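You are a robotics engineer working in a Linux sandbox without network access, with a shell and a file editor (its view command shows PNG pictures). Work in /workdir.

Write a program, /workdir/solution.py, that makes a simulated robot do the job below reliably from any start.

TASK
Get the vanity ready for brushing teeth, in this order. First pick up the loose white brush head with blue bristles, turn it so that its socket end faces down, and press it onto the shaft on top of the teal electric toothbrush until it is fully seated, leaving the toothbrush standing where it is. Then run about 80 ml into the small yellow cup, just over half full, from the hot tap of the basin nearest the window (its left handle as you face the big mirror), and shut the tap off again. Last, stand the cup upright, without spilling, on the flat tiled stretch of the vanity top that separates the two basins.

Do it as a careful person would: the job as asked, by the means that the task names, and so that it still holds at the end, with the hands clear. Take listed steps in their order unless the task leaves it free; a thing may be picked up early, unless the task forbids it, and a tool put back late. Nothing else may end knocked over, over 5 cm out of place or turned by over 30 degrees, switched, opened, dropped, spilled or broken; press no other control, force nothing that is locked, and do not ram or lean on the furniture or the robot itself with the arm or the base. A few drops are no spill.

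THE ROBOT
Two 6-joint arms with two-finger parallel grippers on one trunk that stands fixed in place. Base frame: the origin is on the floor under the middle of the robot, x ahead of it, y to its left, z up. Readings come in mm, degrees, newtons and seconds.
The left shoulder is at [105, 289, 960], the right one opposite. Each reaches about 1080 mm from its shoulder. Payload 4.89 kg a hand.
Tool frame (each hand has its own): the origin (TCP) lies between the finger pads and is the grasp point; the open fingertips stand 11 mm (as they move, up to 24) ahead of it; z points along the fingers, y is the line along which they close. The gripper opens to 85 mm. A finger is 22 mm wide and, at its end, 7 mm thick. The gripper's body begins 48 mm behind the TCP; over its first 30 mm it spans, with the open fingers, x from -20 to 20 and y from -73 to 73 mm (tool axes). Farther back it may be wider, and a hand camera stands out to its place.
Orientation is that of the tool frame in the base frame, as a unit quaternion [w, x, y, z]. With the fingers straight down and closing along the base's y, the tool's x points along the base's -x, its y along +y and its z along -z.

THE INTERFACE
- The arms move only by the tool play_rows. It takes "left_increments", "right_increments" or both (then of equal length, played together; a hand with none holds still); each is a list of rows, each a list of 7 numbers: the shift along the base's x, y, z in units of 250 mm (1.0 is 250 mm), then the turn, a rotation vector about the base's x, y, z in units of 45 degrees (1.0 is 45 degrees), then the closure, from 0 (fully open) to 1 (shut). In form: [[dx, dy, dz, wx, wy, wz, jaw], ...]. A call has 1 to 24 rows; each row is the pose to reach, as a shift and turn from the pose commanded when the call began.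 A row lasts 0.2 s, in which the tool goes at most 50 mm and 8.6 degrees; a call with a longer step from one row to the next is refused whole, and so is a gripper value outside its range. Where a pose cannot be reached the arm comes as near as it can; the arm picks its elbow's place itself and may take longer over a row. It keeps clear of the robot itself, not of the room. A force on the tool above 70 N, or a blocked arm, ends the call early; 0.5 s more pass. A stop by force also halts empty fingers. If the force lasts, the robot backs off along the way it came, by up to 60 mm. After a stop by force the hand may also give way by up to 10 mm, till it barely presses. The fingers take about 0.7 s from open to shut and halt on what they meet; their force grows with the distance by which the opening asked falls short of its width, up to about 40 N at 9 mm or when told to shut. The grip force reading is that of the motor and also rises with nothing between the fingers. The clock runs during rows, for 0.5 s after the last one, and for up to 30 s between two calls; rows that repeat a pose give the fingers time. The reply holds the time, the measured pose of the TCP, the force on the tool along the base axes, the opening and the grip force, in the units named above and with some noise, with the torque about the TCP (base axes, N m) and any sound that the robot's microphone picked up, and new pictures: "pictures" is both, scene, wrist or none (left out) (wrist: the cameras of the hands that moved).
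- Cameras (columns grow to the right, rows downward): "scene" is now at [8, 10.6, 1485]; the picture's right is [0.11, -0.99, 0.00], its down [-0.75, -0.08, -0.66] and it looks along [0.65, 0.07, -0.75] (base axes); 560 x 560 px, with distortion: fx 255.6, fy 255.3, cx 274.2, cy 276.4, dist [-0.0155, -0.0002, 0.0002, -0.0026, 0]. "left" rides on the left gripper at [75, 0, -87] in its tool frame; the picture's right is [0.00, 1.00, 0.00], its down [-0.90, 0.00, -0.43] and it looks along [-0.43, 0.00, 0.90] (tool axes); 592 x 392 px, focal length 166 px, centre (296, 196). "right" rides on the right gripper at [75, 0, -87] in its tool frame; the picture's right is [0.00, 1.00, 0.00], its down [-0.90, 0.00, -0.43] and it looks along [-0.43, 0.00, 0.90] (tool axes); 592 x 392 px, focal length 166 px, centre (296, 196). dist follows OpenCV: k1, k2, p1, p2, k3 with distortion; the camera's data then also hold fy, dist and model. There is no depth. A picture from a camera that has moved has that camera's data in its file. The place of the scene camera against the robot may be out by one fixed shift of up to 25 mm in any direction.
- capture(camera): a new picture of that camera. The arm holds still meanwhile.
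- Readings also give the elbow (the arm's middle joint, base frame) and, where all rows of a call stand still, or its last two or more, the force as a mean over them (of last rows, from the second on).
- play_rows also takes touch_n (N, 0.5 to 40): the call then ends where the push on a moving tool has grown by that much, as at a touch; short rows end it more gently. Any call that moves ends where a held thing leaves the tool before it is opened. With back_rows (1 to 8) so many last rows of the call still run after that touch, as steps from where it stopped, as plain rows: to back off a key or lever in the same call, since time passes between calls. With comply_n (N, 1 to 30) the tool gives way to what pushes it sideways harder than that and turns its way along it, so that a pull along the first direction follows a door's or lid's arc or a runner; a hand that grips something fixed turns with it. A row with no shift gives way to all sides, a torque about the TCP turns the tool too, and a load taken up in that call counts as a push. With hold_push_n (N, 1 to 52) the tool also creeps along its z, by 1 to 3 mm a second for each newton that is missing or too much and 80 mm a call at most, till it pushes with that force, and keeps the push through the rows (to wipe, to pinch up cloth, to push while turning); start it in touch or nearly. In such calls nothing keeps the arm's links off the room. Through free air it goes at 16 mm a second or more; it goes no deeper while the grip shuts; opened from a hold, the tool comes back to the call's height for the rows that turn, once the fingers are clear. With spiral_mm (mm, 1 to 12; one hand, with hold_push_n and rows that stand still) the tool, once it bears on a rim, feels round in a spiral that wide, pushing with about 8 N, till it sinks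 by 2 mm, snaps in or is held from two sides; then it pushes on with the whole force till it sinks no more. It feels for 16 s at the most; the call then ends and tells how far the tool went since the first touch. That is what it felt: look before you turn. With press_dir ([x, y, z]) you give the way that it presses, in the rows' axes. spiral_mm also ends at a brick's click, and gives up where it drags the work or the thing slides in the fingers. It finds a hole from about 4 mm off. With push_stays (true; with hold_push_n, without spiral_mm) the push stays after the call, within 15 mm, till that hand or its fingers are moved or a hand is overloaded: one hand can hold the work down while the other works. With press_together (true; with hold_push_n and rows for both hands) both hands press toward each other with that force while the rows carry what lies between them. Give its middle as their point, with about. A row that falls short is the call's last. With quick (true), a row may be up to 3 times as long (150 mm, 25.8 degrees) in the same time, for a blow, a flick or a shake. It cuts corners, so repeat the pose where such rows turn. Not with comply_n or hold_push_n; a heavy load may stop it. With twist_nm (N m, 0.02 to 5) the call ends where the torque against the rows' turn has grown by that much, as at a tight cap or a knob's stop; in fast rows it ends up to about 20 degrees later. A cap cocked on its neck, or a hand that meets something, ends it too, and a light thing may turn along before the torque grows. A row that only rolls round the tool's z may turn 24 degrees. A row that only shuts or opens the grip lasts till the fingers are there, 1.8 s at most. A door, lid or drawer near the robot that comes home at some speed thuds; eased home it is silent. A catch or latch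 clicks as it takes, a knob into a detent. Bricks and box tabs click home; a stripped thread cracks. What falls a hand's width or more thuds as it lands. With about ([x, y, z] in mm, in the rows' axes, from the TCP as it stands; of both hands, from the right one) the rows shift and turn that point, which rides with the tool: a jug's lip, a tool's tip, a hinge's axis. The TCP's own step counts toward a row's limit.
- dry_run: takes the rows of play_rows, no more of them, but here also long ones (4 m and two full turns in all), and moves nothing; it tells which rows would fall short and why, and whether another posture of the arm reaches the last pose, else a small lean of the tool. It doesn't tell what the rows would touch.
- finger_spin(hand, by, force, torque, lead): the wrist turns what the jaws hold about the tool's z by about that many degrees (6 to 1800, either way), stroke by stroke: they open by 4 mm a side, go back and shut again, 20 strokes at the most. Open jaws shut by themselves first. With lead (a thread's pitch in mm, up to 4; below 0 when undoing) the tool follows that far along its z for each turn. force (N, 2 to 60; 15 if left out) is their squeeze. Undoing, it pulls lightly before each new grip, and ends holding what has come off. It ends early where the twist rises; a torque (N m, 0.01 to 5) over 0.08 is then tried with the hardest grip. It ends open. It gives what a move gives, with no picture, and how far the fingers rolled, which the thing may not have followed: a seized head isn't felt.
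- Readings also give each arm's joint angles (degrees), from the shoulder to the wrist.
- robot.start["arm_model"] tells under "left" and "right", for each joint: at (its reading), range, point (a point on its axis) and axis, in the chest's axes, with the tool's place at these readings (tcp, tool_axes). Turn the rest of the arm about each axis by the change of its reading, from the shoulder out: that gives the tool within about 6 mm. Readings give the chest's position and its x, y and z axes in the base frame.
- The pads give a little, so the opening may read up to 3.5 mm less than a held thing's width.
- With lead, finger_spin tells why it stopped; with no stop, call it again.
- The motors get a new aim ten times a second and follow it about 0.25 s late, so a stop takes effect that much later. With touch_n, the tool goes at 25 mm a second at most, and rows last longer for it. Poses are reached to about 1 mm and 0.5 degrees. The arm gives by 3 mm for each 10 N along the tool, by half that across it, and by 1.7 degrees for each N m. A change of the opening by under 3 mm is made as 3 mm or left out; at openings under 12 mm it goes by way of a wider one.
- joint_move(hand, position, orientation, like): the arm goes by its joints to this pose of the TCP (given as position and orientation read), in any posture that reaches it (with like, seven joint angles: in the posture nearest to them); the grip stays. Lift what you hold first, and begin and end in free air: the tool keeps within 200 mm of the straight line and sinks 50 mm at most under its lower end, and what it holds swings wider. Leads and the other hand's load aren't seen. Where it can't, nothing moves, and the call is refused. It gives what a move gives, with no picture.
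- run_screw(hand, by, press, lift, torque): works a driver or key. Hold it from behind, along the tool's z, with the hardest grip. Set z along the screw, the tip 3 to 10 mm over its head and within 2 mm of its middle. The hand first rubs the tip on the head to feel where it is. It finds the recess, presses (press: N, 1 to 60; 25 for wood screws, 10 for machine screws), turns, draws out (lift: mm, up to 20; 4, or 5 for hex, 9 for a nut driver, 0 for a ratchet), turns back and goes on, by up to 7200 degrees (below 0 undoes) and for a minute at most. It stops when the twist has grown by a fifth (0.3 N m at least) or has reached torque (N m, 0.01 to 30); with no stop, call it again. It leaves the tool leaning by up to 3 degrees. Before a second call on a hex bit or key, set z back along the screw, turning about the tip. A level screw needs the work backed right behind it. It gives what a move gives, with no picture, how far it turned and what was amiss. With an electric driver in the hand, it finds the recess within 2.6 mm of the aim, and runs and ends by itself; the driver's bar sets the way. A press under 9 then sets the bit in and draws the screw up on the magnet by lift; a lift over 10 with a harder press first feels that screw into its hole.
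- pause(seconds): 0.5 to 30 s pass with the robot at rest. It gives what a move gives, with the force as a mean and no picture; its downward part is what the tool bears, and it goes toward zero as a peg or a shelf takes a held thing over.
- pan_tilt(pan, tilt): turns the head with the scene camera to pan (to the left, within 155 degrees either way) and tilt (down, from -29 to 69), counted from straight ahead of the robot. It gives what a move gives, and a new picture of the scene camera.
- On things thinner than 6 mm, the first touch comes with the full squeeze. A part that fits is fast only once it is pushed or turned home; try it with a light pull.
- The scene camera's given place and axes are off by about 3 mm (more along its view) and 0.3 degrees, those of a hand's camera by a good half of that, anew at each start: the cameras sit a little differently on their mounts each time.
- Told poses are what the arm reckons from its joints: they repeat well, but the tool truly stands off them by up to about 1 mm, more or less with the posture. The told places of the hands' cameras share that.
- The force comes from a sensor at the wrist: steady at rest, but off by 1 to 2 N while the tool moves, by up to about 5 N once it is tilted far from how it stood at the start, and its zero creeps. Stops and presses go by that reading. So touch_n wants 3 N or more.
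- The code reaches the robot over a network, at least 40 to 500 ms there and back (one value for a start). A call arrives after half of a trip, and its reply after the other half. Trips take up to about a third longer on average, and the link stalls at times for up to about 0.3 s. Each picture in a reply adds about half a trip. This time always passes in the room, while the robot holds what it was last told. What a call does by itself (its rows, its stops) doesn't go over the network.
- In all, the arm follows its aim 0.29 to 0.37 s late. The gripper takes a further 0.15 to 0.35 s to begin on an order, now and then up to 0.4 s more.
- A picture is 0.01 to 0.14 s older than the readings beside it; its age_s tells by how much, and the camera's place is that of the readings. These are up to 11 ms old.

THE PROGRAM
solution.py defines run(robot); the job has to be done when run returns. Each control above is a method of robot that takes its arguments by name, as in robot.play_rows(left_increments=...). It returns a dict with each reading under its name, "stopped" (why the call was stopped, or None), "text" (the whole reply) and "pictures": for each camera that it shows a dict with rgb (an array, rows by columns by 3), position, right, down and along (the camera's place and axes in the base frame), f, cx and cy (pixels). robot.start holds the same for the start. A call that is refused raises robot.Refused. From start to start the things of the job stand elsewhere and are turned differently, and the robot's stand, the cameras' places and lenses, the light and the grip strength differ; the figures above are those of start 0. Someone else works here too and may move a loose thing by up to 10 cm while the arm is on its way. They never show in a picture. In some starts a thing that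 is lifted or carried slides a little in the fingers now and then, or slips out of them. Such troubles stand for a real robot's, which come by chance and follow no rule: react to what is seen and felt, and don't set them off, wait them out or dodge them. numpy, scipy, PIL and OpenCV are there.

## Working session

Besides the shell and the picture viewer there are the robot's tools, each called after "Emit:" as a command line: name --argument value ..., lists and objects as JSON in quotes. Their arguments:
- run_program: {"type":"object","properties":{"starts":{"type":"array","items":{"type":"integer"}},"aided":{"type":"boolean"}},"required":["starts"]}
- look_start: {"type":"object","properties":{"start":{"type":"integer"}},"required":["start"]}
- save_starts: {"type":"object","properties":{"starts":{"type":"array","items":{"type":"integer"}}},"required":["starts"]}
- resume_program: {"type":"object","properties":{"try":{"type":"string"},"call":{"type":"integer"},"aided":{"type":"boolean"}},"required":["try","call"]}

Start 0 reads:
time: 0.0
left_position: [398.3, 394.1, 1280.5]
left_orientation: [0.0, 0.0, 1.0, 0.0]
left_force: [0.0, 0.0, 0.0]
left_moment: [0.0, 0.0, 0.0]
left_gripper_width: 85.2
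left_finger_force: 0.0
left_joint angles: [-18.9, -19.9, 0.0, 85.4, 65.5, 90.0, -19.0]
left_elbow: [-75.1, 366.0, 1360.0]
right_position: [385.9, -42.1, 1259.6]
right_orientation: [0.001, 0.0, 1.0, 0.0]
right_force: [0.0, 0.0, 0.0]
right_moment: [0.0, 0.0, 0.0]
right_gripper_width: 85.2
right_finger_force: 0.1
right_joint angles: [33.7, 0.9, 0.0, 71.9, 72.8, 90.0, 33.7]
right_elbow: [60.8, -410.9, 1385.1]
chest position: [0.0, 0.1, 959.9]
chest axes: [[1.0, 0.0, 0.0], [0.0, 1.0, 0.0], [0.0, 0.0, 1.0]]
head pan, tilt: [6.5, 48.8]
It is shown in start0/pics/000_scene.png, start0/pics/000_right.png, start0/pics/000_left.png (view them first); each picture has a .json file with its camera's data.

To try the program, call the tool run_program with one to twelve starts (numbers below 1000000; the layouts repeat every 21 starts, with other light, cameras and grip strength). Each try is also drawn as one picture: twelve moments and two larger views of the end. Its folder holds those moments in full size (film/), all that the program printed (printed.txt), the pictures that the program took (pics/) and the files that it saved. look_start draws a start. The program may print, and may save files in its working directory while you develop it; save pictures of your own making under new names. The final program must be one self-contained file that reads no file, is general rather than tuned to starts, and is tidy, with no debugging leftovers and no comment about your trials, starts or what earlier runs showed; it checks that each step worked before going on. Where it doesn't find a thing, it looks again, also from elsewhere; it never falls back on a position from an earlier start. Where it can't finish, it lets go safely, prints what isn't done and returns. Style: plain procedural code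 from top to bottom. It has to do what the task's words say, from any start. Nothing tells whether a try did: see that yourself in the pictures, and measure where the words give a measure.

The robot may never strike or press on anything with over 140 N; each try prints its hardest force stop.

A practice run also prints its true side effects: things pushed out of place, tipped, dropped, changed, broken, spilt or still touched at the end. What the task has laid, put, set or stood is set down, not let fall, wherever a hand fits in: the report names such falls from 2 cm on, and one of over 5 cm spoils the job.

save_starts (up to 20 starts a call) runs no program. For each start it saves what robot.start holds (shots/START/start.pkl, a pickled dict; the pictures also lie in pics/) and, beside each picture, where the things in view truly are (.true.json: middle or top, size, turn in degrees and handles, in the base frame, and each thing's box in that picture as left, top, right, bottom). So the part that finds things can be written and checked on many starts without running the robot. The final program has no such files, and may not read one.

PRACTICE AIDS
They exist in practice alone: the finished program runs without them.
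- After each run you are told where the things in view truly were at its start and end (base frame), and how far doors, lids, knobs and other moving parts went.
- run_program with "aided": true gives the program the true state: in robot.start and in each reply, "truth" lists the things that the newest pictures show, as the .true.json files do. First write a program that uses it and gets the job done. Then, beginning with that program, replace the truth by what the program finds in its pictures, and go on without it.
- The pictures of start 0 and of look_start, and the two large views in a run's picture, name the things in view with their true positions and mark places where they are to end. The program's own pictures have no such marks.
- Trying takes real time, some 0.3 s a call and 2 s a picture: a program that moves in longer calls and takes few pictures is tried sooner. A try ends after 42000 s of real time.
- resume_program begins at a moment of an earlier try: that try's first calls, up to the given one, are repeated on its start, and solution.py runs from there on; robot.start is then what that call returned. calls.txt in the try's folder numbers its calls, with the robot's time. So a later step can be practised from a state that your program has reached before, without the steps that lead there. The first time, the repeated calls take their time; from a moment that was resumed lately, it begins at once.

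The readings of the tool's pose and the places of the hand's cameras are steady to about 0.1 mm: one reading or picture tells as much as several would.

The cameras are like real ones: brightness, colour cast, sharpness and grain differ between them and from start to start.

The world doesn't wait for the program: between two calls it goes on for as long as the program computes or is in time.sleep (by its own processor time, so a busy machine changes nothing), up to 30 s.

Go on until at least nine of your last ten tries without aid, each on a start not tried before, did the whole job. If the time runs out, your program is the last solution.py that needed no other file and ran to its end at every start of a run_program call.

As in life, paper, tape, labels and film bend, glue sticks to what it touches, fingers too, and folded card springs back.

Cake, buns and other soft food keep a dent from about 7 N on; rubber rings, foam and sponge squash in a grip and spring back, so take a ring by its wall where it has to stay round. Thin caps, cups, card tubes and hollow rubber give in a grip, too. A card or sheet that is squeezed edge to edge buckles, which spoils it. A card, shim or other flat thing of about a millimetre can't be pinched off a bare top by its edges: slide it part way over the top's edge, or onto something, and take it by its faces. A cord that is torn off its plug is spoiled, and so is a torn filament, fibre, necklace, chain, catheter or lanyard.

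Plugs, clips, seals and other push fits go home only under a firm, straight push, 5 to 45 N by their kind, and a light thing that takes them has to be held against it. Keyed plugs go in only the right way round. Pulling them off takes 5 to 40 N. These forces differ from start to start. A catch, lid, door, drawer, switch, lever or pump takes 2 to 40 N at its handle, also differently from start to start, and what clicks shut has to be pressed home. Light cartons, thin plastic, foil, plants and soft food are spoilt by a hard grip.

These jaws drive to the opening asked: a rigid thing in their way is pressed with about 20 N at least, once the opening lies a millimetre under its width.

```bash
cd /workdir; ls -laR . | head -50; cat start0/pics/*.json; nproc; free -g; python3 -c "import numpy, scipy, cv2, PIL; print(numpy.__version__, scipy.__version__, cv2.__version__, PIL.__version__)"
```

```text
.:
total 16
drwxr-xr-x  4 agent agent 4096 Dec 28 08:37 .
drwxr-xr-x 22 root  root  4096 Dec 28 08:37 ..
drwxr-xr-x  2 agent agent 4096 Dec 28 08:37 pics
drwxr-xr-x  3 agent agent 4096 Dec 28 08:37 start0

./pics:
total 8
drwxr-xr-x 2 agent agent 4096 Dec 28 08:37 .
drwxr-xr-x 4 agent agent 4096 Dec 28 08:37 ..

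./start0:
total 12
drwxr-xr-x 3 agent agent 4096 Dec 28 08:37 .
drwxr-xr-x 4 agent agent 4096 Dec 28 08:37 ..
drwxr-xr-x 2 agent agent 4096 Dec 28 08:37 pics

./start0/pics:
total 1112
drwxr-xr-x 2 agent agent   4096 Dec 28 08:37 .
drwxr-xr-x 3 agent agent   4096 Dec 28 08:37 ..
-rw-r--r-- 1 agent agent    193 Jan  1  1970 000_left.json
-rw-r--r-- 1 agent agent 299681 Jan  1  1970 000_left.png
-rw-r--r-- 1 agent agent    192 Jan  1  1970 000_right.json
-rw-r--r-- 1 agent agent 314389 Jan  1  1970 000_right.png
-rw-r--r-- 1 agent agent    273 Jan  1  1970 000_scene.json
-rw-r--r-- 1 agent agent 498528 Jan  1  1970 000_scene.png
{"position": [323.2, 395.3, 1367.8], "right": [0.0004, 1.0, 0.0011], "down": [0.9021, -0.0008, 0.4316], "along": [0.4316, 0.0008, -0.9021], "f": 165.7, "cx": 296.0, "cy": 196.0, "age_s": 0.026}{"position": [310.3, -41.2, 1346.4], "right": [0.0006, 1.0, 0.0012], "down": [0.9017, -0.001, 0.4324], "along": [0.4324, 0.0008, -0.9017], "f": 165.7, "cx": 296.0, "cy": 196.0, "age_s": 0.046}{"position": [8.0, 10.6, 1485.0], "right": [0.1125, -0.9936, 0.0], "down": [-0.7476, -0.0847, -0.6587], "along": [0.6546, 0.0741, -0.7524], "f": 255.6, "cx": 274.2, "cy": 276.4, "fy": 255.3, "dist": [-0.0155, -0.0002, 0.0002, -0.0026, 0], "model": "radial", "age_s": 0.017}2
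               total        used        free      shared  buff/cache   available
Mem:               3           0           3           0           0           3
Swap:              0           0           0
2.3.5 1.16.1 4.12.0 12.3.0
```

View /workdir/start0/pics/000_scene.png

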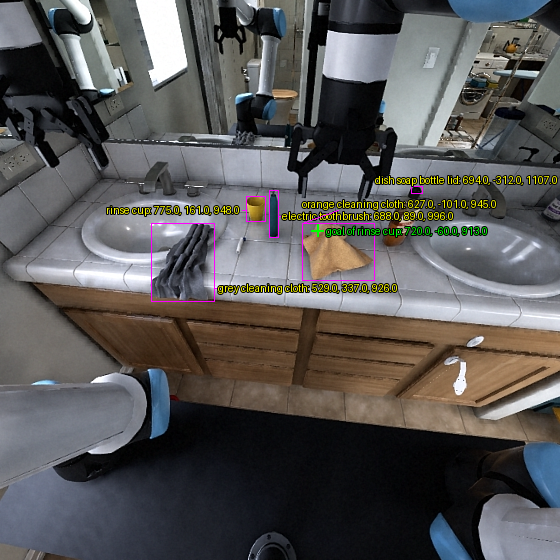

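View /workdir/start0/pics/000_right.png

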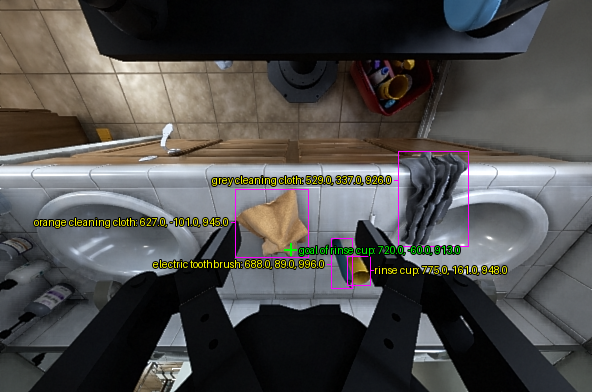

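View /workdir/start0/pics/000_left.png

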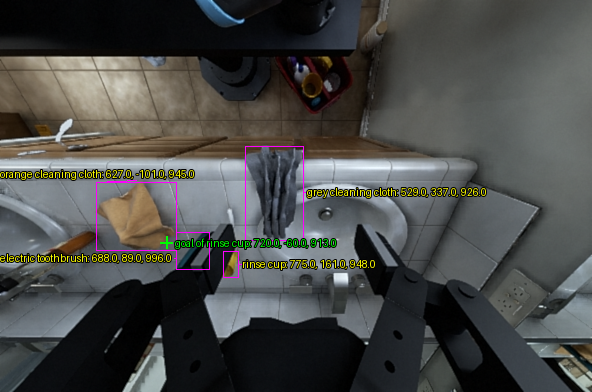

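Emit:
save_starts --starts '[0,1,2,3,4,5,6,7,8,9,10,11,12,13,14,15,16,17,18,19]'

```text
shots/0: start.pkl, pics/000_scene.true.json, pics/000_right.true.json, pics/000_left.true.json
shots/1: start.pkl, pics/000_scene.true.json, pics/000_right.true.json, pics/000_left.true.json
shots/2: start.pkl, pics/000_scene.true.json, pics/000_right.true.json, pics/000_left.true.json
shots/3: start.pkl, pics/000_scene.true.json, pics/000_right.true.json, pics/000_left.true.json
shots/4: start.pkl, pics/000_scene.true.json, pics/000_right.true.json, pics/000_left.true.json
shots/5: start.pkl, pics/000_scene.true.json, pics/000_right.true.json, pics/000_left.true.json
shots/6: start.pkl, pics/000_scene.true.json, pics/000_right.true.json, pics/000_left.true.json
shots/7: start.pkl, pics/000_scene.true.json, pics/000_right.true.json, pics/000_left.true.json
shots/8: start.pkl, pics/000_scene.true.json, pics/000_right.true.json, pics/000_left.true.json
shots/9: start.pkl, pics/000_scene.true.json, pics/000_right.true.json, pics/000_left.true.json
shots/10: start.pkl, pics/000_scene.true.json, pics/000_right.true.json, pics/000_left.true.json
shots/11: start.pkl, pics/000_scene.true.json, pics/000_right.true.json, pics/000_left.true.json
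shots/12: start.pkl, pics/000_scene.true.json, pics/000_right.true.json, pics/000_left.true.json
shots/13: start.pkl, pics/000_scene.true.json, pics/000_right.true.json, pics/000_left.true.json
shots/14: start.pkl, pics/000_scene.true.json, pics/000_right.true.json, pics/000_left.true.json
shots/15: start.pkl, pics/000_scene.true.json, pics/000_right.true.json, pics/000_left.true.json
shots/16: start.pkl, pics/000_scene.true.json, pics/000_right.true.json, pics/000_left.true.json
shots/17: start.pkl, pics/000_scene.true.json, pics/000_right.true.json, pics/000_left.true.json
shots/18: start.pkl, pics/000_scene.true.json, pics/000_right.true.json, pics/000_left.true.json
shots/19: start.pkl, pics/000_scene.true.json, pics/000_right.true.json, pics/000_left.true.json
```

Emit:
look_start --start 1

```text
time: 0.0
left_position: [393.1, 505.0, 1277.2]
left_orientation: [-0.001, 0.0, 1.0, 0.0]
left_force: [0.0, 0.0, 0.0]
left_moment: [0.0, 0.0, 0.0]
left_gripper_width: 85.1
left_finger_force: 0.0
left_joint angles: [-37.2, -19.4, 0.0, 85.6, 66.1, 90.1, -37.2]
left_elbow: [-47.8, 329.0, 1360.8]
right_position: [384.8, 50.4, 1189.9]
right_orientation: [0.0, 0.0, 1.0, 0.0]
right_force: [0.0, 0.0, 0.0]
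right_moment: [0.0, 0.0, 0.0]
right_gripper_width: 85.1
right_finger_force: 0.1
right_joint angles: [41.8, 9.1, 0.0, 73.3, 82.4, 90.0, 41.8]
right_elbow: [105.0, -370.0, 1379.9]
chest position: [0.0, 0.1, 959.9]
chest axes: [[1.0, 0.0, 0.0], [0.0, 1.0, 0.0], [0.0, 0.0, 1.0]]
head pan, tilt: [10.6, 40.0]
pictures: runs/002_start1/pics/000_scene.png, runs/002_start1/pics/000_right.png, runs/002_start1/pics/000_left.png
```

```bash
cd /workdir; ls shots/0 shots/0/pics; cat shots/0/pics/000_scene.true.json; echo; python3 -c "
import pickle
d=pickle.load(open('shots/0/start.pkl','rb'))
for k,v in d.items():
    if k=='pictures':
        for c,p in v.items(): print(c,{a:(b if a!='rgb' else b.shape) for a,b in p.items()})
    else: print(k,repr(v))
"
```

```text
shots/0:
pics
start.pkl

shots/0/pics:
000_left.json
000_left.png
000_left.true.json
000_right.json
000_right.png
000_right.true.json
000_scene.json
000_scene.png
000_scene.true.json
{"time_s": 0.0, "things": [{"name": "electric toothbrush", "centre": [688.0, 89.0, 996.0], "size": [31.0, 31.0, 166.0], "yaw": 119.0, "tilt": 0, "foot_top_z": [913.0, 1079.0], "box": [269, 190, 278, 237]}, {"name": "rinse cup", "centre": [775.0, 161.0, 948.0], "size": [66.0, 66.0, 70.0], "yaw": 59.0, "tilt": 0, "foot_top_z": [913.0, 983.0], "box": [246, 196, 265, 221]}, {"name": "vanity top", "top": [720.0, -60.0, 913.0], "size": [480.0, 560.0], "yaw": 0.0}, {"name": "grey cleaning cloth", "centre": [529.0, 337.0, 926.0], "corners": [[413.0, 414.0, 874.0], [426.0, 252.0, 877.0], [670.0, 289.0, 933.0], [667.0, 368.0, 895.0]], "top_z": 952.0, "own_corners": [[425.0, 253.0, 867.0], [670.0, 289.0, 933.0], [667.0, 368.0, 895.0], [413.0, 414.0, 874.0]], "lies_open": 0.36, "box": [151, 223, 214, 301]}, {"name": "orange cleaning cloth", "centre":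 [627.0, -101.0, 945.0], "corners": [[684.0, -11.0, 916.0], [494.0, -50.0, 916.0], [594.0, -234.0, 916.0], [742.0, -111.0, 916.0]], "top_z": 1005.0, "own_corners": [[594.0, -234.0, 916.0], [742.0, -111.0, 916.0], [684.0, -11.0, 916.0], [494.0, -50.0, 916.0]], "lies_open": 0.57, "box": [302, 223, 374, 280]}, {"name": "dish soap bottle lid", "centre": [694.0, -312.0, 1107.0], "handles": [[683.0, -319.0, 1109.0]], "moves": "turns", "axis": [-0.47, 0.88, 0.0], "pivot": [706.0, -306.0, 1104.0], "now": -0.0, "shut_open": [0.0, 150.0], "box": [411, 186, 422, 193]}]}
stopped None
text 'time: 0.0\nleft_position: [398.3, 394.1, 1280.5]\nleft_orientation: [0.0, 0.0, 1.0, 0.0]\nleft_force: [0.0, 0.0, 0.0]\nleft_moment: [0.0, 0.0, 0.0]\nleft_gripper_width: 85.2\nleft_finger_force: 0.0\nleft_joint angles: [-18.9, -19.9, 0.0, 85.4, 65.5, 90.0, -19.0]\nleft_elbow: [-75.1, 366.0, 1360.0]\nright_position: [385.9, -42.1, 1259.6]\nright_orientation: [0.001, 0.0, 1.0, 0.0]\nright_force: [0.0, 0.0, 0.0]\nright_moment: [0.0, 0.0, 0.0]\nright_gripper_width: 85.2\nright_finger_force: 0.1\nright_joint angles: [33.7, 0.9, 0.0, 71.9, 72.8, 90.0, 33.7]\nright_elbow: [60.8, -410.9, 1385.1]\nchest position: [0.0, 0.1, 959.9]\nchest axes: [[1.0, 0.0, 0.0], [0.0, 1.0, 0.0], [0.0, 0.0, 1.0]]\nhead pan, tilt: [6.5, 48.8]'
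time 0.0
left_position [398.3, 394.1, 1280.5]
left_orientation [0.0, 0.0, 1.0, 0.0]
left_force [0.0, 0.0, 0.0]
left_moment [0.0, 0.0, 0.0]
left_gripper_width 85.2
left_finger_force 0.0
left_joint angles [-18.9, -19.9, 0.0, 85.4, 65.5, 90.0, -19.0]
left_elbow [-75.1, 366.0, 1360.0]
right_position [385.9, -42.1, 1259.6]
right_orientation [0.001, 0.0, 1.0, 0.0]
right_force [0.0, 0.0, 0.0]
right_moment [0.0, 0.0, 0.0]
right_gripper_width 85.2
right_finger_force 0.1
right_joint angles [33.7, 0.9, 0.0, 71.9, 72.8, 90.0, 33.7]
right_elbow [60.8, -410.9, 1385.1]
chest position [0.0, 0.1, 959.9]
chest axes [[1.0, 0.0, 0.0], [0.0, 1.0, 0.0], [0.0, 0.0, 1.0]]
head pan, tilt [6.5, 48.8]
scene {'position': array([   8. ,   10.6, 1485. ]), 'right': array([ 0.1125, -0.9936,  0.    ]), 'down': array([-0.7476, -0.0847, -0.6587]), 'along': array([ 0.6546,  0.0741, -0.7524]), 'f': 255.6, 'cx': 274.2, 'cy': 276.4, 'fy': 255.3, 'dist': array([-0.0155, -0.0002,  0.0002, -0.0026,  0.    ]), 'model': 'radial', 'age_s': 0.017, 'rgb': (560, 560, 3)}
right {'position': array([ 310.3,  -41.2, 1346.4]), 'right': array([6.0e-04, 1.0e+00, 1.2e-03]), 'down': array([ 0.9017, -0.001 ,  0.4324]), 'along': array([ 4.324e-01,  8.000e-04, -9.017e-01]), 'f': 165.7, 'cx': 296.0, 'cy': 196.0, 'age_s': 0.046, 'rgb': (392, 592, 3)}
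left {'position': array([ 323.2,  395.3, 1367.8]), 'right': array([4.0e-04, 1.0e+00, 1.1e-03]), 'down': array([ 9.021e-01, -8.000e-04,  4.316e-01]), 'along': array([ 4.316e-01,  8.000e-04, -9.021e-01]), 'f': 165.7, 'cx': 296.0, 'cy': 196.0, 'age_s': 0.026, 'rgb': (392, 592, 3)}
arm_model {'left': {'at': [-18.92, -19.93, 0.0, 85.37, 65.45, 89.98, -18.96], 'range': [[-170.0, 170.0], [-95.0, 112.0], [0.0, 0.0], [2.0, 164.0], [-66.0, 273.0], [-170.0, 170.0], [-175.0, 175.0]], 'point': [[60.0, 420.0, 0.0], [104.7, 289.5, 0.0], [104.7, 289.5, 0.0], [-74.8, 366.4, 399.6], [262.5, 482.0, 562.5], [303.7, 361.9, 562.5], [398.3, 394.3, 462.5]], 'axis': [[0.0, 0.0, -1.0], [-0.3242, 0.946, 0.0], [0.0, 0.0, 0.0], [-0.3242, 0.946, 0.0], [0.3242, -0.946, 0.0], [0.946, 0.3242, 0.0002], [-0.0003, 0.0002, 1.0]], 'slides': [False, False, False, False, False, False, False], 'tcp': [398.4, 394.2, 320.4], 'tool_axes': [[-1.0, 0.0007, -0.0003], [0.0007, 1.0, -0.0002], [0.0003, -0.0002, -1.0]]}, 'right': {'at': [33.68, 0.85, 0.0, 71.86, 72.76, 90.04, 33.73], 'range': [[-170.0, 170.0], [-95.0, 112.0], [0.0, 0.0], [2.0, 164.0], [-66.0, 273.0], [-170.0, 170.0], [-175.0, 175.0]], 'point': [[60.0, -420.0, 0.0], [-16.5, -305.2, 0.0], [-16.5, -305.2, 0.0], [61.4, -410.7, 425.0], [372.8, -203.1, 541.4], [302.4, -97.4, 541.4], [385.7, -41.9, 441.5]], 'axis': [[0.0, 0.0, 1.0], [-0.5546, 0.8321, 0.0], [0.0, 0.0, 0.0], [-0.5546, 0.8321, 0.0], [0.5546, -0.8321, 0.0], [-0.8321, -0.5546, -0.0009], [0.0012, -0.0001, -1.0]], 'slides': [False, False, False, False, False, False, False], 'tcp': [385.9, -42.0, 299.5], 'tool_axes': [[-1.0, 0.0009, -0.0012], [0.0009, 1.0, -0.0001], [0.0012, -0.0001, -1.0]]}}
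```

View /workdir/runs/002_start1/pics/000_scene.png

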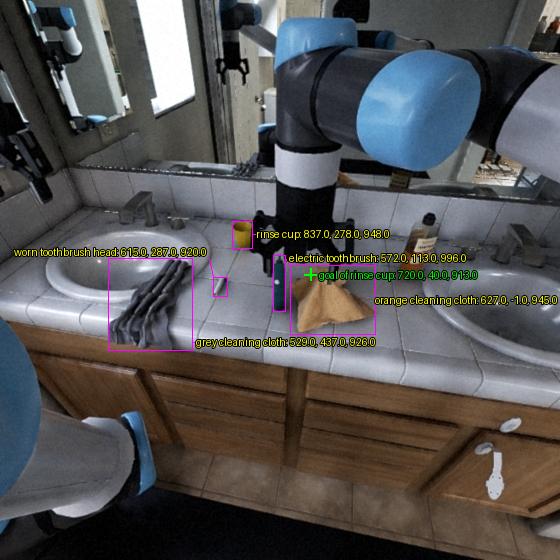

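Emit:
save_starts --starts '[20,21,22,23]'

```text
shots/20: start.pkl, pics/000_scene.true.json, pics/000_right.true.json, pics/000_left.true.json
shots/21: start.pkl, pics/000_scene.true.json, pics/000_right.true.json, pics/000_left.true.json
shots/22: start.pkl, pics/000_scene.true.json, pics/000_right.true.json, pics/000_left.true.json
shots/23: start.pkl, pics/000_scene.true.json, pics/000_right.true.json, pics/000_left.true.json
```

```bash
cd /workdir; cat > tab.py <<'E'
import json,pickle,glob
for s in range(24):
    T={}
    for c in ['scene','left','right']:
        for t in json.load(open(f'shots/{s}/pics/000_{c}.true.json'))['things']:
            T.setdefault(t['name'],t)
    d=pickle.load(open(f'shots/{s}/start.pkl','rb'))
    print('==',s,d['left_position'],d['right_position'],d['head pan, tilt'],d['chest position'],d['pictures']['scene']['position'],d['pictures']['scene']['f'],d['pictures']['left']['f'])
    for n,t in T.items():
        t=dict(t);t.pop('box',None);t.pop('name');t.pop('own_corners',None);t.pop('corners',None)
        print('   ',n,t)
E
python3 tab.py
```

```text
== 0 [398.3, 394.1, 1280.5] [385.9, -42.1, 1259.6] [6.5, 48.8] [0.0, 0.1, 959.9] [   8.    10.6 1485. ] 255.6 165.7
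    electric toothbrush {'centre': [688.0, 89.0, 996.0], 'size': [31.0, 31.0, 166.0], 'yaw': 119.0, 'tilt': 0, 'foot_top_z': [913.0, 1079.0]}
    rinse cup {'centre': [775.0, 161.0, 948.0], 'size': [66.0, 66.0, 70.0], 'yaw': 59.0, 'tilt': 0, 'foot_top_z': [913.0, 983.0]}
    vanity top {'top': [720.0, -60.0, 913.0], 'size': [480.0, 560.0], 'yaw': 0.0}
    grey cleaning cloth {'centre': [529.0, 337.0, 926.0], 'top_z': 952.0, 'lies_open': 0.36}
    orange cleaning cloth {'centre': [627.0, -101.0, 945.0], 'top_z': 1005.0, 'lies_open': 0.57}
    dish soap bottle lid {'centre': [694.0, -312.0, 1107.0], 'handles': [[683.0, -319.0, 1109.0]], 'moves': 'turns', 'axis': [-0.47, 0.88, 0.0], 'pivot': [706.0, -306.0, 1104.0], 'now': -0.0, 'shut_open': [0.0, 150.0]}
== 1 [393.1, 505.0, 1277.2] [384.8, 50.4, 1189.9] [10.6, 40.0] [0.0, 0.1, 959.9] [  16.4   19.2 1500.1] 303.9 165.7
    electric toothbrush {'centre': [572.0, 113.0, 996.0], 'size': [31.0, 31.0, 166.0], 'yaw': -102.0, 'tilt': 0, 'foot_top_z': [913.0, 1079.0]}
    rinse cup {'centre': [837.0, 278.0, 948.0], 'size': [66.0, 66.0, 70.0], 'yaw': 31.0, 'tilt': 0, 'foot_top_z': [913.0, 983.0]}
    vanity top {'top': [720.0, 40.0, 913.0], 'size': [480.0, 560.0], 'yaw': 0.0}
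    orange cleaning cloth {'centre': [627.0, -1.0, 945.0], 'top_z': 1005.0, 'lies_open': 0.57}
    grey cleaning cloth {'centre': [529.0, 437.0, 926.0], 'top_z': 952.0, 'lies_open': 0.36}
    worn toothbrush head {'centre': [615.0, 287.0, 920.0], 'size': [14.0, 19.0, 70.0], 'yaw': 90.0, 'tilt': 90, 'foot_top_z': [912.0, 928.0]}
== 2 [506.2, 423.3, 1222.9] [445.5, -484.7, 1189.9] [8.7, 39.0] [-0.0, -0.1, 959.7] [  17.9   15.8 1502. ] 295.2 165.7
    electric toothbrush {'centre': [855.0, 16.0, 996.0], 'size': [31.0, 31.0, 166.0], 'yaw': 142.0, 'tilt': 0, 'foot_top_z': [913.0, 1079.0]}
    rinse cup {'centre': [815.0, 278.0, 948.0], 'size': [66.0, 66.0, 70.0], 'yaw': -57.0, 'tilt': 0, 'foot_top_z': [913.0, 983.0]}
    vanity top {'top': [720.0, -10.0, 913.0], 'size': [480.0, 560.0], 'yaw': 0.0}
    grey cleaning cloth {'centre': [529.0, 387.0, 926.0], 'top_z': 952.0, 'lies_open': 0.36}
    worn toothbrush head {'centre': [615.0, 237.0, 920.0], 'size': [14.0, 19.0, 70.0], 'yaw': 90.0, 'tilt': 90, 'foot_top_z': [912.0, 928.0]}
    measuring tub lid {'centre': [524.0, -888.0, 1118.0], 'size': [122.0, 122.0, 35.0], 'yaw': -60.0, 'tilt': 0, 'foot_top_z': [1100.0, 1135.0]}
== 3 [400.1, 392.2, 1264.8] [388.1, 9.1, 1190.1] [4.1, 46.4] [0.0, 0.0, 960.0] [  11.1    6.9 1489. ] 237.4 165.7
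    electric toothbrush {'centre': [487.0, 211.0, 996.0], 'size': [31.0, 31.0, 166.0], 'yaw': 137.0, 'tilt': 0, 'foot_top_z': [913.0, 1079.0]}
    rinse cup {'centre': [715.0, 83.0, 948.0], 'size': [66.0, 66.0, 70.0], 'yaw': -10.0, 'tilt': 0, 'foot_top_z': [913.0, 983.0]}
    vanity top {'top': [720.0, -60.0, 913.0], 'size': [480.0, 560.0], 'yaw': 0.0}
    orange cleaning cloth {'centre': [627.0, -101.0, 945.0], 'top_z': 1005.0, 'lies_open': 0.57}
    grey cleaning cloth {'centre': [529.0, 337.0, 926.0], 'top_z': 952.0, 'lies_open': 0.36}
    worn toothbrush head {'centre': [615.0, 187.0, 920.0], 'size': [14.0, 19.0, 70.0], 'yaw': 90.0, 'tilt': 90, 'foot_top_z': [912.0, 928.0]}
== 4 [432.0, 442.2, 1272.2] [429.6, -482.1, 1218.3] [7.2, 45.2] [-0.2, -0.1, 960.1] [  12.    12.5 1491.1] 265.0 165.7
    electric toothbrush {'centre': [700.0, 89.0, 996.0], 'size': [31.0, 31.0, 166.0], 'yaw': 64.0, 'tilt': 0, 'foot_top_z': [913.0, 1079.0]}
    rinse cup {'centre': [716.0, 189.0, 948.0], 'size': [66.0, 66.0, 70.0], 'yaw': -4.0, 'tilt': 0, 'foot_top_z': [913.0, 983.0]}
    vanity top {'top': [720.0, -10.0, 913.0], 'size': [480.0, 560.0], 'yaw': 0.0}
    grey cleaning cloth {'centre': [529.0, 387.0, 926.0], 'top_z': 952.0, 'lies_open': 0.36}
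    dish soap bottle lid {'centre': [702.0, -262.0, 1107.0], 'handles': [[691.0, -269.0, 1109.0]], 'moves': 'turns', 'axis': [-0.47, 0.88, 0.0], 'pivot': [714.0, -256.0, 1104.0], 'now': -0.0, 'shut_open': [0.0, 150.0]}
    dish soap bottle {'centre': [703.0, -262.0, 1008.0], 'size': [74.0, 48.0, 190.0], 'yaw': -62.0, 'tilt': 0, 'foot_top_z': [913.0, 1103.0]}
    measuring tub lid {'centre': [524.0, -888.0, 1118.0], 'size': [122.0, 122.0, 35.0], 'yaw': -60.0, 'tilt': 0, 'foot_top_z': [1100.0, 1135.0]}
    worn toothbrush head {'centre': [615.0, 237.0, 920.0], 'size': [14.0, 19.0, 70.0], 'yaw': 90.0, 'tilt': 90, 'foot_top_z': [912.0, 928.0]}
== 5 [539.4, 523.0, 1224.8] [387.8, -13.6, 1254.0] [4.5, 35.4] [0.0, -0.1, 959.9] [  21.8    8.5 1508.7] 294.9 165.7
    electric toothbrush {'centre': [705.0, 148.0, 996.0], 'size': [31.0, 31.0, 166.0], 'yaw': -37.0, 'tilt': 0, 'foot_top_z': [913.0, 1079.0]}
    rinse cup {'centre': [795.0, 55.0, 948.0], 'size': [66.0, 66.0, 70.0], 'yaw': 163.0, 'tilt': 0, 'foot_top_z': [913.0, 983.0]}
    vanity top {'top': [720.0, -60.0, 913.0], 'size': [480.0, 560.0], 'yaw': 0.0}
    grey cleaning cloth {'centre': [529.0, 337.0, 926.0], 'top_z': 952.0, 'lies_open': 0.36}
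    orange cleaning cloth {'centre': [627.0, -101.0, 945.0], 'top_z': 1005.0, 'lies_open': 0.57}
    window side safety outlet test button {'centre': [700.0, 891.0, 1129.0], 'handles': [[700.0, 889.0, 1129.0]], 'moves': 'slides', 'axis': [0.0, 1.0, 0.0], 'now': -0.0, 'shut_open': [0.0, 2.0]}
    window side safety outlet reset button {'centre': [700.0, 891.0, 1113.0], 'handles': [[700.0, 889.0, 1113.0]], 'moves': 'slides', 'axis': [0.0, 1.0, 0.0], 'now': -0.0, 'shut_open': [0.0, 2.0]}
    window side drain stopper {'centre': [685.0, 515.0, 801.0], 'moves': 'slides', 'axis': [0.0, 0.0, -1.0], 'now': 0.0, 'shut_open': [0.0, 8.0]}
    window side cold tap {'centre': [888.0, 424.0, 959.0], 'handles': [[888.0, 388.0, 969.0]], 'moves': 'turns', 'axis': [0.0, 0.0, -1.0], 'pivot': [888.0, 433.0, 955.0], 'now': 0.0, 'shut_open': [0.0, 80.0]}
== 6 [381.2, 410.3, 1300.0] [387.2, 30.9, 1222.8] [7.9, 40.0] [0.1, 0.1, 959.9] [  17.3   14.3 1500.3] 265.9 165.7
    electric toothbrush {'centre': [539.0, 87.0, 996.0], 'size': [31.0, 31.0, 166.0], 'yaw': 76.0, 'tilt': 0, 'foot_top_z': [913.0, 1079.0]}
    rinse cup {'centre': [867.0, 164.0, 948.0], 'size': [66.0, 66.0, 70.0], 'yaw': 39.0, 'tilt': 0, 'foot_top_z': [913.0, 983.0]}
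    vanity top {'top': [720.0, -10.0, 913.0], 'size': [480.0, 560.0], 'yaw': 0.0}
    orange cleaning cloth {'centre': [627.0, -51.0, 945.0], 'top_z': 1005.0, 'lies_open': 0.57}
    grey cleaning cloth {'centre': [529.0, 387.0, 926.0], 'top_z': 952.0, 'lies_open': 0.36}
    worn toothbrush head {'centre': [615.0, 237.0, 920.0], 'size': [14.0, 19.0, 70.0], 'yaw': 90.0, 'tilt': 90, 'foot_top_z': [912.0, 928.0]}
== 7 [408.9, 383.1, 1282.7] [386.8, -25.1, 1224.7] [8.9, 43.9] [-0.0, -0.2, 959.9] [  13.    15.6 1493.3] 244.4 165.7
    electric toothbrush {'centre': [599.0, 82.0, 996.0], 'size': [31.0, 31.0, 166.0], 'yaw': 15.0, 'tilt': 0, 'foot_top_z': [913.0, 1079.0]}
    rinse cup {'centre': [736.0, 228.0, 948.0], 'size': [66.0, 66.0, 70.0], 'yaw': 93.0, 'tilt': 0, 'foot_top_z': [913.0, 983.0]}
    orange cleaning cloth {'centre': [627.0, -101.0, 945.0], 'top_z': 1005.0, 'lies_open': 0.57}
    grey cleaning cloth {'centre': [529.0, 337.0, 926.0], 'top_z': 952.0, 'lies_open': 0.36}
    worn toothbrush head {'centre': [615.0, 187.0, 920.0], 'size': [14.0, 19.0, 70.0], 'yaw': 90.0, 'tilt': 90, 'foot_top_z': [912.0, 928.0]}
== 8 [420.6, 370.7, 1239.7] [388.2, 4.3, 1229.8] [6.0, 38.0] [-0.1, -0.2, 959.9] [  19.5   11.1 1504. ] 267.2 165.7
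    electric toothbrush {'centre': [488.0, 171.0, 996.0], 'size': [31.0, 31.0, 166.0], 'yaw': -114.0, 'tilt': 0, 'foot_top_z': [913.0, 1079.0]}
    rinse cup {'centre': [833.0, 136.0, 948.0], 'size': [66.0, 66.0, 70.0], 'yaw': 84.0, 'tilt': 0, 'foot_top_z': [913.0, 983.0]}
    vanity top {'top': [720.0, -60.0, 913.0], 'size': [480.0, 560.0], 'yaw': 0.0}
    grey cleaning cloth {'centre': [529.0, 337.0, 926.0], 'top_z': 952.0, 'lies_open': 0.36}
    orange cleaning cloth {'centre': [627.0, -101.0, 945.0], 'top_z': 1005.0, 'lies_open': 0.57}
    worn toothbrush head {'centre': [615.0, 187.0, 920.0], 'size': [14.0, 19.0, 70.0], 'yaw': 90.0, 'tilt': 90, 'foot_top_z': [912.0, 928.0]}
== 9 [454.8, 450.0, 1218.0] [388.3, -10.1, 1214.5] [9.6, 43.0] [-0.1, -0.1, 960.2] [  13.7   16.8 1494.9] 271.1 165.7
    electric toothbrush {'centre': [466.0, 81.0, 996.0], 'size': [31.0, 31.0, 166.0], 'yaw': -48.0, 'tilt': 0, 'foot_top_z': [913.0, 1079.0]}
    rinse cup {'centre': [761.0, 260.0, 948.0], 'size': [66.0, 66.0, 70.0], 'yaw': -127.0, 'tilt': 0, 'foot_top_z': [913.0, 983.0]}
    vanity top {'top': [670.0, -10.0, 913.0], 'size': [480.0, 560.0], 'yaw': 0.0}
    grey cleaning cloth {'centre': [479.0, 387.0, 926.0], 'top_z': 952.0, 'lies_open': 0.36}
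    orange cleaning cloth {'centre': [577.0, -51.0, 945.0], 'top_z': 1005.0, 'lies_open': 0.57}
    worn toothbrush head {'centre': [565.0, 237.0, 920.0], 'size': [14.0, 19.0, 70.0], 'yaw': 90.0, 'tilt': 90, 'foot_top_z': [912.0, 928.0]}
== 10 [382.7, 279.6, 1309.7] [419.5, -524.6, 1216.9] [4.3, 40.5] [0.1, -0.1, 960.0] [  17.4    7.7 1499.4] 244.8 165.7
    electric toothbrush {'centre': [795.0, -83.0, 996.0], 'size': [31.0, 31.0, 166.0], 'yaw': -115.0, 'tilt': 0, 'foot_top_z': [913.0, 1079.0]}
    rinse cup {'centre': [725.0, 119.0, 948.0], 'size': [66.0, 66.0, 70.0], 'yaw': 66.0, 'tilt': 0, 'foot_top_z': [913.0, 983.0]}
    grey cleaning cloth {'centre': [529.0, 337.0, 926.0], 'top_z': 952.0, 'lies_open': 0.36}
    measuring tub lid {'centre': [524.0, -938.0, 1118.0], 'size': [122.0, 122.0, 35.0], 'yaw': -60.0, 'tilt': 0, 'foot_top_z': [1100.0, 1135.0]}
== 11 [472.2, 484.4, 1219.4] [386.7, 31.6, 1189.7] [8.6, 49.4] [-0.1, -0.1, 959.9] [   6.7   14.1 1484. ] 249.9 165.7
    electric toothbrush {'centre': [511.0, 123.0, 996.0], 'size': [31.0, 31.0, 166.0], 'yaw': -160.0, 'tilt': 0, 'foot_top_z': [913.0, 1079.0]}
    rinse cup {'centre': [793.0, 149.0, 948.0], 'size': [66.0, 66.0, 70.0], 'yaw': -76.0, 'tilt': 0, 'foot_top_z': [913.0, 983.0]}
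    vanity top {'top': [670.0, -60.0, 913.0], 'size': [480.0, 560.0], 'yaw': 0.0}
    electric toothbrush start button {'centre': [506.0, 138.0, 1013.0], 'handles': [[505.0, 140.0, 1013.0]], 'moves': 'slides', 'axis': [0.34, -0.94, 0.0], 'now': -0.0, 'shut_open': [0.0, 2.0]}
    grey cleaning cloth {'centre': [479.0, 337.0, 926.0], 'top_z': 952.0, 'lies_open': 0.36}
    orange cleaning cloth {'centre': [577.0, -101.0, 945.0], 'top_z': 1005.0, 'lies_open': 0.57}
    worn toothbrush head {'centre': [565.0, 187.0, 920.0], 'size': [14.0, 19.0, 70.0], 'yaw': 90.0, 'tilt': 90, 'foot_top_z': [912.0, 928.0]}
== 12 [374.5, 417.8, 1314.7] [387.0, 35.0, 1266.8] [13.3, 48.3] [-0.0, 0.0, 960.1] [   6.6   21.9 1485.7] 280.9 165.7
    electric toothbrush {'centre': [550.0, 135.0, 996.0], 'size': [31.0, 31.0, 166.0], 'yaw': -66.0, 'tilt': 0, 'foot_top_z': [913.0, 1079.0]}
    rinse cup {'centre': [838.0, 160.0, 948.0], 'size': [66.0, 66.0, 70.0], 'yaw': 115.0, 'tilt': 0, 'foot_top_z': [913.0, 983.0]}
    vanity top {'top': [720.0, 40.0, 913.0], 'size': [480.0, 560.0], 'yaw': 0.0}
    orange cleaning cloth {'centre': [627.0, -1.0, 945.0], 'top_z': 1005.0, 'lies_open': 0.57}
    grey cleaning cloth {'centre': [529.0, 437.0, 926.0], 'top_z': 952.0, 'lies_open': 0.36}
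== 13 [393.8, 398.9, 1312.9] [386.3, -45.1, 1226.3] [6.1, 43.9] [0.1, -0.1, 960.0] [  13.6   10.6 1493.2] 286.6 165.7
    electric toothbrush {'centre': [569.0, 87.0, 996.0], 'size': [31.0, 31.0, 166.0], 'yaw': -109.0, 'tilt': 0, 'foot_top_z': [913.0, 1079.0]}
    rinse cup {'centre': [797.0, 99.0, 948.0], 'size': [66.0, 66.0, 70.0], 'yaw': 0.0, 'tilt': 0, 'foot_top_z': [913.0, 983.0]}
    vanity top {'top': [670.0, -60.0, 913.0], 'size': [480.0, 560.0], 'yaw': 0.0}
    orange cleaning cloth {'centre': [577.0, -101.0, 945.0], 'top_z': 1005.0, 'lies_open': 0.57}
    grey cleaning cloth {'centre': [479.0, 337.0, 926.0], 'top_z': 952.0, 'lies_open': 0.36}
    worn toothbrush head {'centre': [565.0, 187.0, 920.0], 'size': [14.0, 19.0, 70.0], 'yaw': 90.0, 'tilt': 90, 'foot_top_z': [912.0, 928.0]}
== 14 [430.1, 359.7, 1223.7] [385.5, -41.3, 1218.9] [5.2, 42.3] [0.0, -0.0, 959.9] [  15.4    9.2 1496.1] 260.8 165.7
    electric toothbrush {'centre': [700.0, 195.0, 996.0], 'size': [31.0, 31.0, 166.0], 'yaw': -11.0, 'tilt': 0, 'foot_top_z': [913.0, 1079.0]}
    rinse cup {'centre': [757.0, 83.0, 948.0], 'size': [66.0, 66.0, 70.0], 'yaw': -162.0, 'tilt': 0, 'foot_top_z': [913.0, 983.0]}
    vanity top {'top': [670.0, -60.0, 913.0], 'size': [480.0, 560.0], 'yaw': 0.0}
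    grey cleaning cloth {'centre': [479.0, 337.0, 926.0], 'top_z': 952.0, 'lies_open': 0.36}
    orange cleaning cloth {'centre': [577.0, -101.0, 945.0], 'top_z': 1005.0, 'lies_open': 0.57}
    worn toothbrush head {'centre': [565.0, 187.0, 920.0], 'size': [14.0, 19.0, 70.0], 'yaw': 90.0, 'tilt': 90, 'foot_top_z': [912.0, 928.0]}
== 15 [366.9, 301.1, 1296.5] [414.1, -524.9, 1190.5] [2.8, 35.6] [-0.3, 0.1, 960.0] [  21.9    5.3 1508.3] 251.1 165.7
    electric toothbrush {'centre': [762.0, -50.0, 996.0], 'size': [31.0, 31.0, 166.0], 'yaw': 96.0, 'tilt': 0, 'foot_top_z': [913.0, 1079.0]}
    rinse cup {'centre': [826.0, 122.0, 948.0], 'size': [66.0, 66.0, 70.0], 'yaw': -119.0, 'tilt': 0, 'foot_top_z': [913.0, 983.0]}
    vanity top {'top': [720.0, -60.0, 913.0], 'size': [480.0, 560.0], 'yaw': 0.0}
    grey cleaning cloth {'centre': [529.0, 337.0, 926.0], 'top_z': 952.0, 'lies_open': 0.36}
    measuring tub lid {'centre': [524.0, -938.0, 1118.0], 'size': [122.0, 122.0, 35.0], 'yaw': -60.0, 'tilt': 0, 'foot_top_z': [1100.0, 1135.0]}
== 16 [408.5, 384.0, 1285.9] [386.8, -27.9, 1251.8] [5.7, 32.8] [0.2, 0.1, 959.9] [  23.6   10.9 1513.7] 262.4 165.7
    electric toothbrush {'centre': [632.0, 23.0, 996.0], 'size': [31.0, 31.0, 166.0], 'yaw': -68.0, 'tilt': 0, 'foot_top_z': [913.0, 1079.0]}
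    rinse cup {'centre': [830.0, 58.0, 948.0], 'size': [66.0, 66.0, 70.0], 'yaw': 12.0, 'tilt': 0, 'foot_top_z': [913.0, 983.0]}
    grey cleaning cloth {'centre': [529.0, 337.0, 926.0], 'top_z': 952.0, 'lies_open': 0.36}
    orange cleaning cloth {'centre': [627.0, -101.0, 945.0], 'top_z': 1005.0, 'lies_open': 0.57}
== 17 [338.3, 332.5, 1316.0] [416.6, -517.3, 1252.8] [5.8, 39.0] [0.0, -0.2, 960.0] [  18.6   10.7 1502.1] 249.0 165.7
    electric toothbrush {'centre': [779.0, -21.0, 996.0], 'size': [31.0, 31.0, 166.0], 'yaw': 49.0, 'tilt': 0, 'foot_top_z': [913.0, 1079.0]}
    rinse cup {'centre': [862.0, 227.0, 948.0], 'size': [66.0, 66.0, 70.0], 'yaw': -32.0, 'tilt': 0, 'foot_top_z': [913.0, 983.0]}
    vanity top {'top': [720.0, -60.0, 913.0], 'size': [480.0, 560.0], 'yaw': 0.0}
    grey cleaning cloth {'centre': [529.0, 337.0, 926.0], 'top_z': 952.0, 'lies_open': 0.36}
== 18 [474.9, 457.1, 1259.7] [386.0, -36.7, 1190.6] [7.4, 43.7] [-0.1, -0.1, 960.1] [  13.6   12.9 1493.6] 235.8 165.7
    electric toothbrush {'centre': [531.0, 106.0, 996.0], 'size': [31.0, 31.0, 166.0], 'yaw': -128.0, 'tilt': 0, 'foot_top_z': [913.0, 1079.0]}
    rinse cup {'centre': [721.0, 174.0, 948.0], 'size': [66.0, 66.0, 70.0], 'yaw': 146.0, 'tilt': 0, 'foot_top_z': [913.0, 983.0]}
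    vanity top {'top': [720.0, -60.0, 913.0], 'size': [480.0, 560.0], 'yaw': 0.0}
    orange cleaning cloth {'centre': [627.0, -101.0, 945.0], 'top_z': 1005.0, 'lies_open': 0.57}
    grey cleaning cloth {'centre': [529.0, 337.0, 926.0], 'top_z': 952.0, 'lies_open': 0.36}
    worn toothbrush head {'centre': [615.0, 187.0, 920.0], 'size': [14.0, 19.0, 70.0], 'yaw': 90.0, 'tilt': 90, 'foot_top_z': [912.0, 928.0]}
== 19 [378.4, 286.3, 1317.3] [387.1, -24.8, 1280.5] [6.6, 33.1] [0.0, 0.1, 960.0] [  23.3   12.7 1513.2] 259.1 165.7
    electric toothbrush {'centre': [507.0, 80.0, 996.0], 'size': [31.0, 31.0, 166.0], 'yaw': 77.0, 'tilt': 0, 'foot_top_z': [913.0, 1079.0]}
    rinse cup {'centre': [797.0, 47.0, 948.0], 'size': [66.0, 66.0, 70.0], 'yaw': 102.0, 'tilt': 0, 'foot_top_z': [913.0, 983.0]}
    vanity top {'top': [720.0, -60.0, 913.0], 'size': [480.0, 560.0], 'yaw': 0.0}
    orange cleaning cloth {'centre': [627.0, -101.0, 945.0], 'top_z': 1005.0, 'lies_open': 0.57}
    grey cleaning cloth {'centre': [529.0, 337.0, 926.0], 'top_z': 952.0, 'lies_open': 0.36}
== 20 [469.3, 442.3, 1233.2] [387.6, 14.5, 1190.1] [5.7, 50.0] [0.1, -0.2, 960.0] [   6.7    9.3 1483.1] 259.3 165.7
    electric toothbrush {'centre': [446.0, 132.0, 996.0], 'size': [31.0, 31.0, 166.0], 'yaw': 58.0, 'tilt': 0, 'foot_top_z': [913.0, 1079.0]}
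    rinse cup {'centre': [799.0, 42.0, 948.0], 'size': [66.0, 66.0, 70.0], 'yaw': 172.0, 'tilt': 0, 'foot_top_z': [913.0, 983.0]}
    vanity top {'top': [670.0, -60.0, 913.0], 'size': [480.0, 560.0], 'yaw': 0.0}
    grey cleaning cloth {'centre': [479.0, 337.0, 926.0], 'top_z': 952.0, 'lies_open': 0.36}
    orange cleaning cloth {'centre': [577.0, -101.0, 945.0], 'top_z': 1005.0, 'lies_open': 0.57}
    worn toothbrush head {'centre': [565.0, 187.0, 920.0], 'size': [14.0, 19.0, 70.0], 'yaw': 90.0, 'tilt': 90, 'foot_top_z': [912.0, 928.0]}
    dish soap bottle lid {'centre': [644.0, -312.0, 1107.0], 'handles': [[633.0, -319.0, 1109.0]], 'moves': 'turns', 'axis': [-0.47, 0.88, 0.0], 'pivot': [656.0, -306.0, 1104.0], 'now': -0.0, 'shut_open': [0.0, 150.0]}
== 21 [421.2, 369.7, 1229.1] [388.0, -13.3, 1237.6] [7.4, 48.1] [0.0, -0.1, 959.9] [   8.6   12.3 1486.2] 268.5 165.7
    electric toothbrush {'centre': [688.0, 89.0, 996.0], 'size': [31.0, 31.0, 166.0], 'yaw': 119.0, 'tilt': 0, 'foot_top_z': [913.0, 1079.0]}
    rinse cup {'centre': [775.0, 161.0, 948.0], 'size': [66.0, 66.0, 70.0], 'yaw': 59.0, 'tilt': 0, 'foot_top_z': [913.0, 983.0]}
    vanity top {'top': [720.0, -60.0, 913.0], 'size': [480.0, 560.0], 'yaw': 0.0}
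    grey cleaning cloth {'centre': [529.0, 337.0, 926.0], 'top_z': 952.0, 'lies_open': 0.36}
    orange cleaning cloth {'centre': [627.0, -101.0, 945.0], 'top_z': 1005.0, 'lies_open': 0.57}
    worn toothbrush head {'centre': [615.0, 187.0, 920.0], 'size': [14.0, 19.0, 70.0], 'yaw': 90.0, 'tilt': 90, 'foot_top_z': [912.0, 928.0]}
    dish soap bottle lid {'centre': [694.0, -312.0, 1107.0], 'handles': [[683.0, -319.0, 1109.0]], 'moves': 'turns', 'axis': [-0.47, 0.88, 0.0], 'pivot': [706.0, -306.0, 1104.0], 'now': -0.0, 'shut_open': [0.0, 150.0]}
== 22 [391.2, 401.3, 1279.5] [385.7, 44.4, 1216.7] [9.8, 37.2] [0.1, -0.1, 959.9] [  19.2   18.2 1505.3] 240.6 165.7
    electric toothbrush {'centre': [572.0, 113.0, 996.0], 'size': [31.0, 31.0, 166.0], 'yaw': -101.0, 'tilt': 0, 'foot_top_z': [913.0, 1079.0]}
    rinse cup {'centre': [837.0, 278.0, 948.0], 'size': [66.0, 66.0, 70.0], 'yaw': 31.0, 'tilt': 0, 'foot_top_z': [913.0, 983.0]}
    vanity top {'top': [720.0, 40.0, 913.0], 'size': [480.0, 560.0], 'yaw': 0.0}
    orange cleaning cloth {'centre': [627.0, -1.0, 945.0], 'top_z': 1005.0, 'lies_open': 0.57}
    grey cleaning cloth {'centre': [529.0, 437.0, 926.0], 'top_z': 952.0, 'lies_open': 0.36}
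    worn toothbrush head {'centre': [615.0, 287.0, 920.0], 'size': [14.0, 19.0, 70.0], 'yaw': 90.0, 'tilt': 90, 'foot_top_z': [912.0, 928.0]}
== 23 [392.5, 400.3, 1244.9] [430.3, -493.2, 1266.0] [11.5, 48.4] [0.1, 0.1, 959.9] [   7.2   18.9 1485.5] 255.4 165.7
    electric toothbrush {'centre': [855.0, 16.0, 996.0], 'size': [31.0, 31.0, 166.0], 'yaw': 143.0, 'tilt': 0, 'foot_top_z': [913.0, 1079.0]}
    rinse cup {'centre': [815.0, 278.0, 948.0], 'size': [66.0, 66.0, 70.0], 'yaw': -57.0, 'tilt': 0, 'foot_top_z': [913.0, 983.0]}
    vanity top {'top': [720.0, -10.0, 913.0], 'size': [480.0, 560.0], 'yaw': 0.0}
    grey cleaning cloth {'centre': [529.0, 387.0, 926.0], 'top_z': 952.0, 'lies_open': 0.36}
    worn toothbrush head {'centre': [615.0, 237.0, 920.0], 'size': [14.0, 19.0, 70.0], 'yaw': 90.0, 'tilt': 90, 'foot_top_z': [912.0, 928.0]}
    measuring tub lid {'centre': [524.0, -888.0, 1118.0], 'size': [122.0, 122.0, 35.0], 'yaw': -60.0, 'tilt': 0, 'foot_top_z': [1100.0, 1135.0]}
```

```bash
cd /workdir; python3 -c "
import pickle,numpy as np
from PIL import Image
for g in range(2):
    im=Image.new('RGB',(560*4,380*3))
    for i in range(12):
        d=pickle.load(open(f'shots/{g*12+i}/start.pkl','rb'))
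        im.paste(Image.fromarray(d['pictures']['scene']['rgb'][:380]),((i%4)*560,(i//4)*380))
    im.save(f'pics/scenes{g}.png')
"
```

```text
(no output)
```

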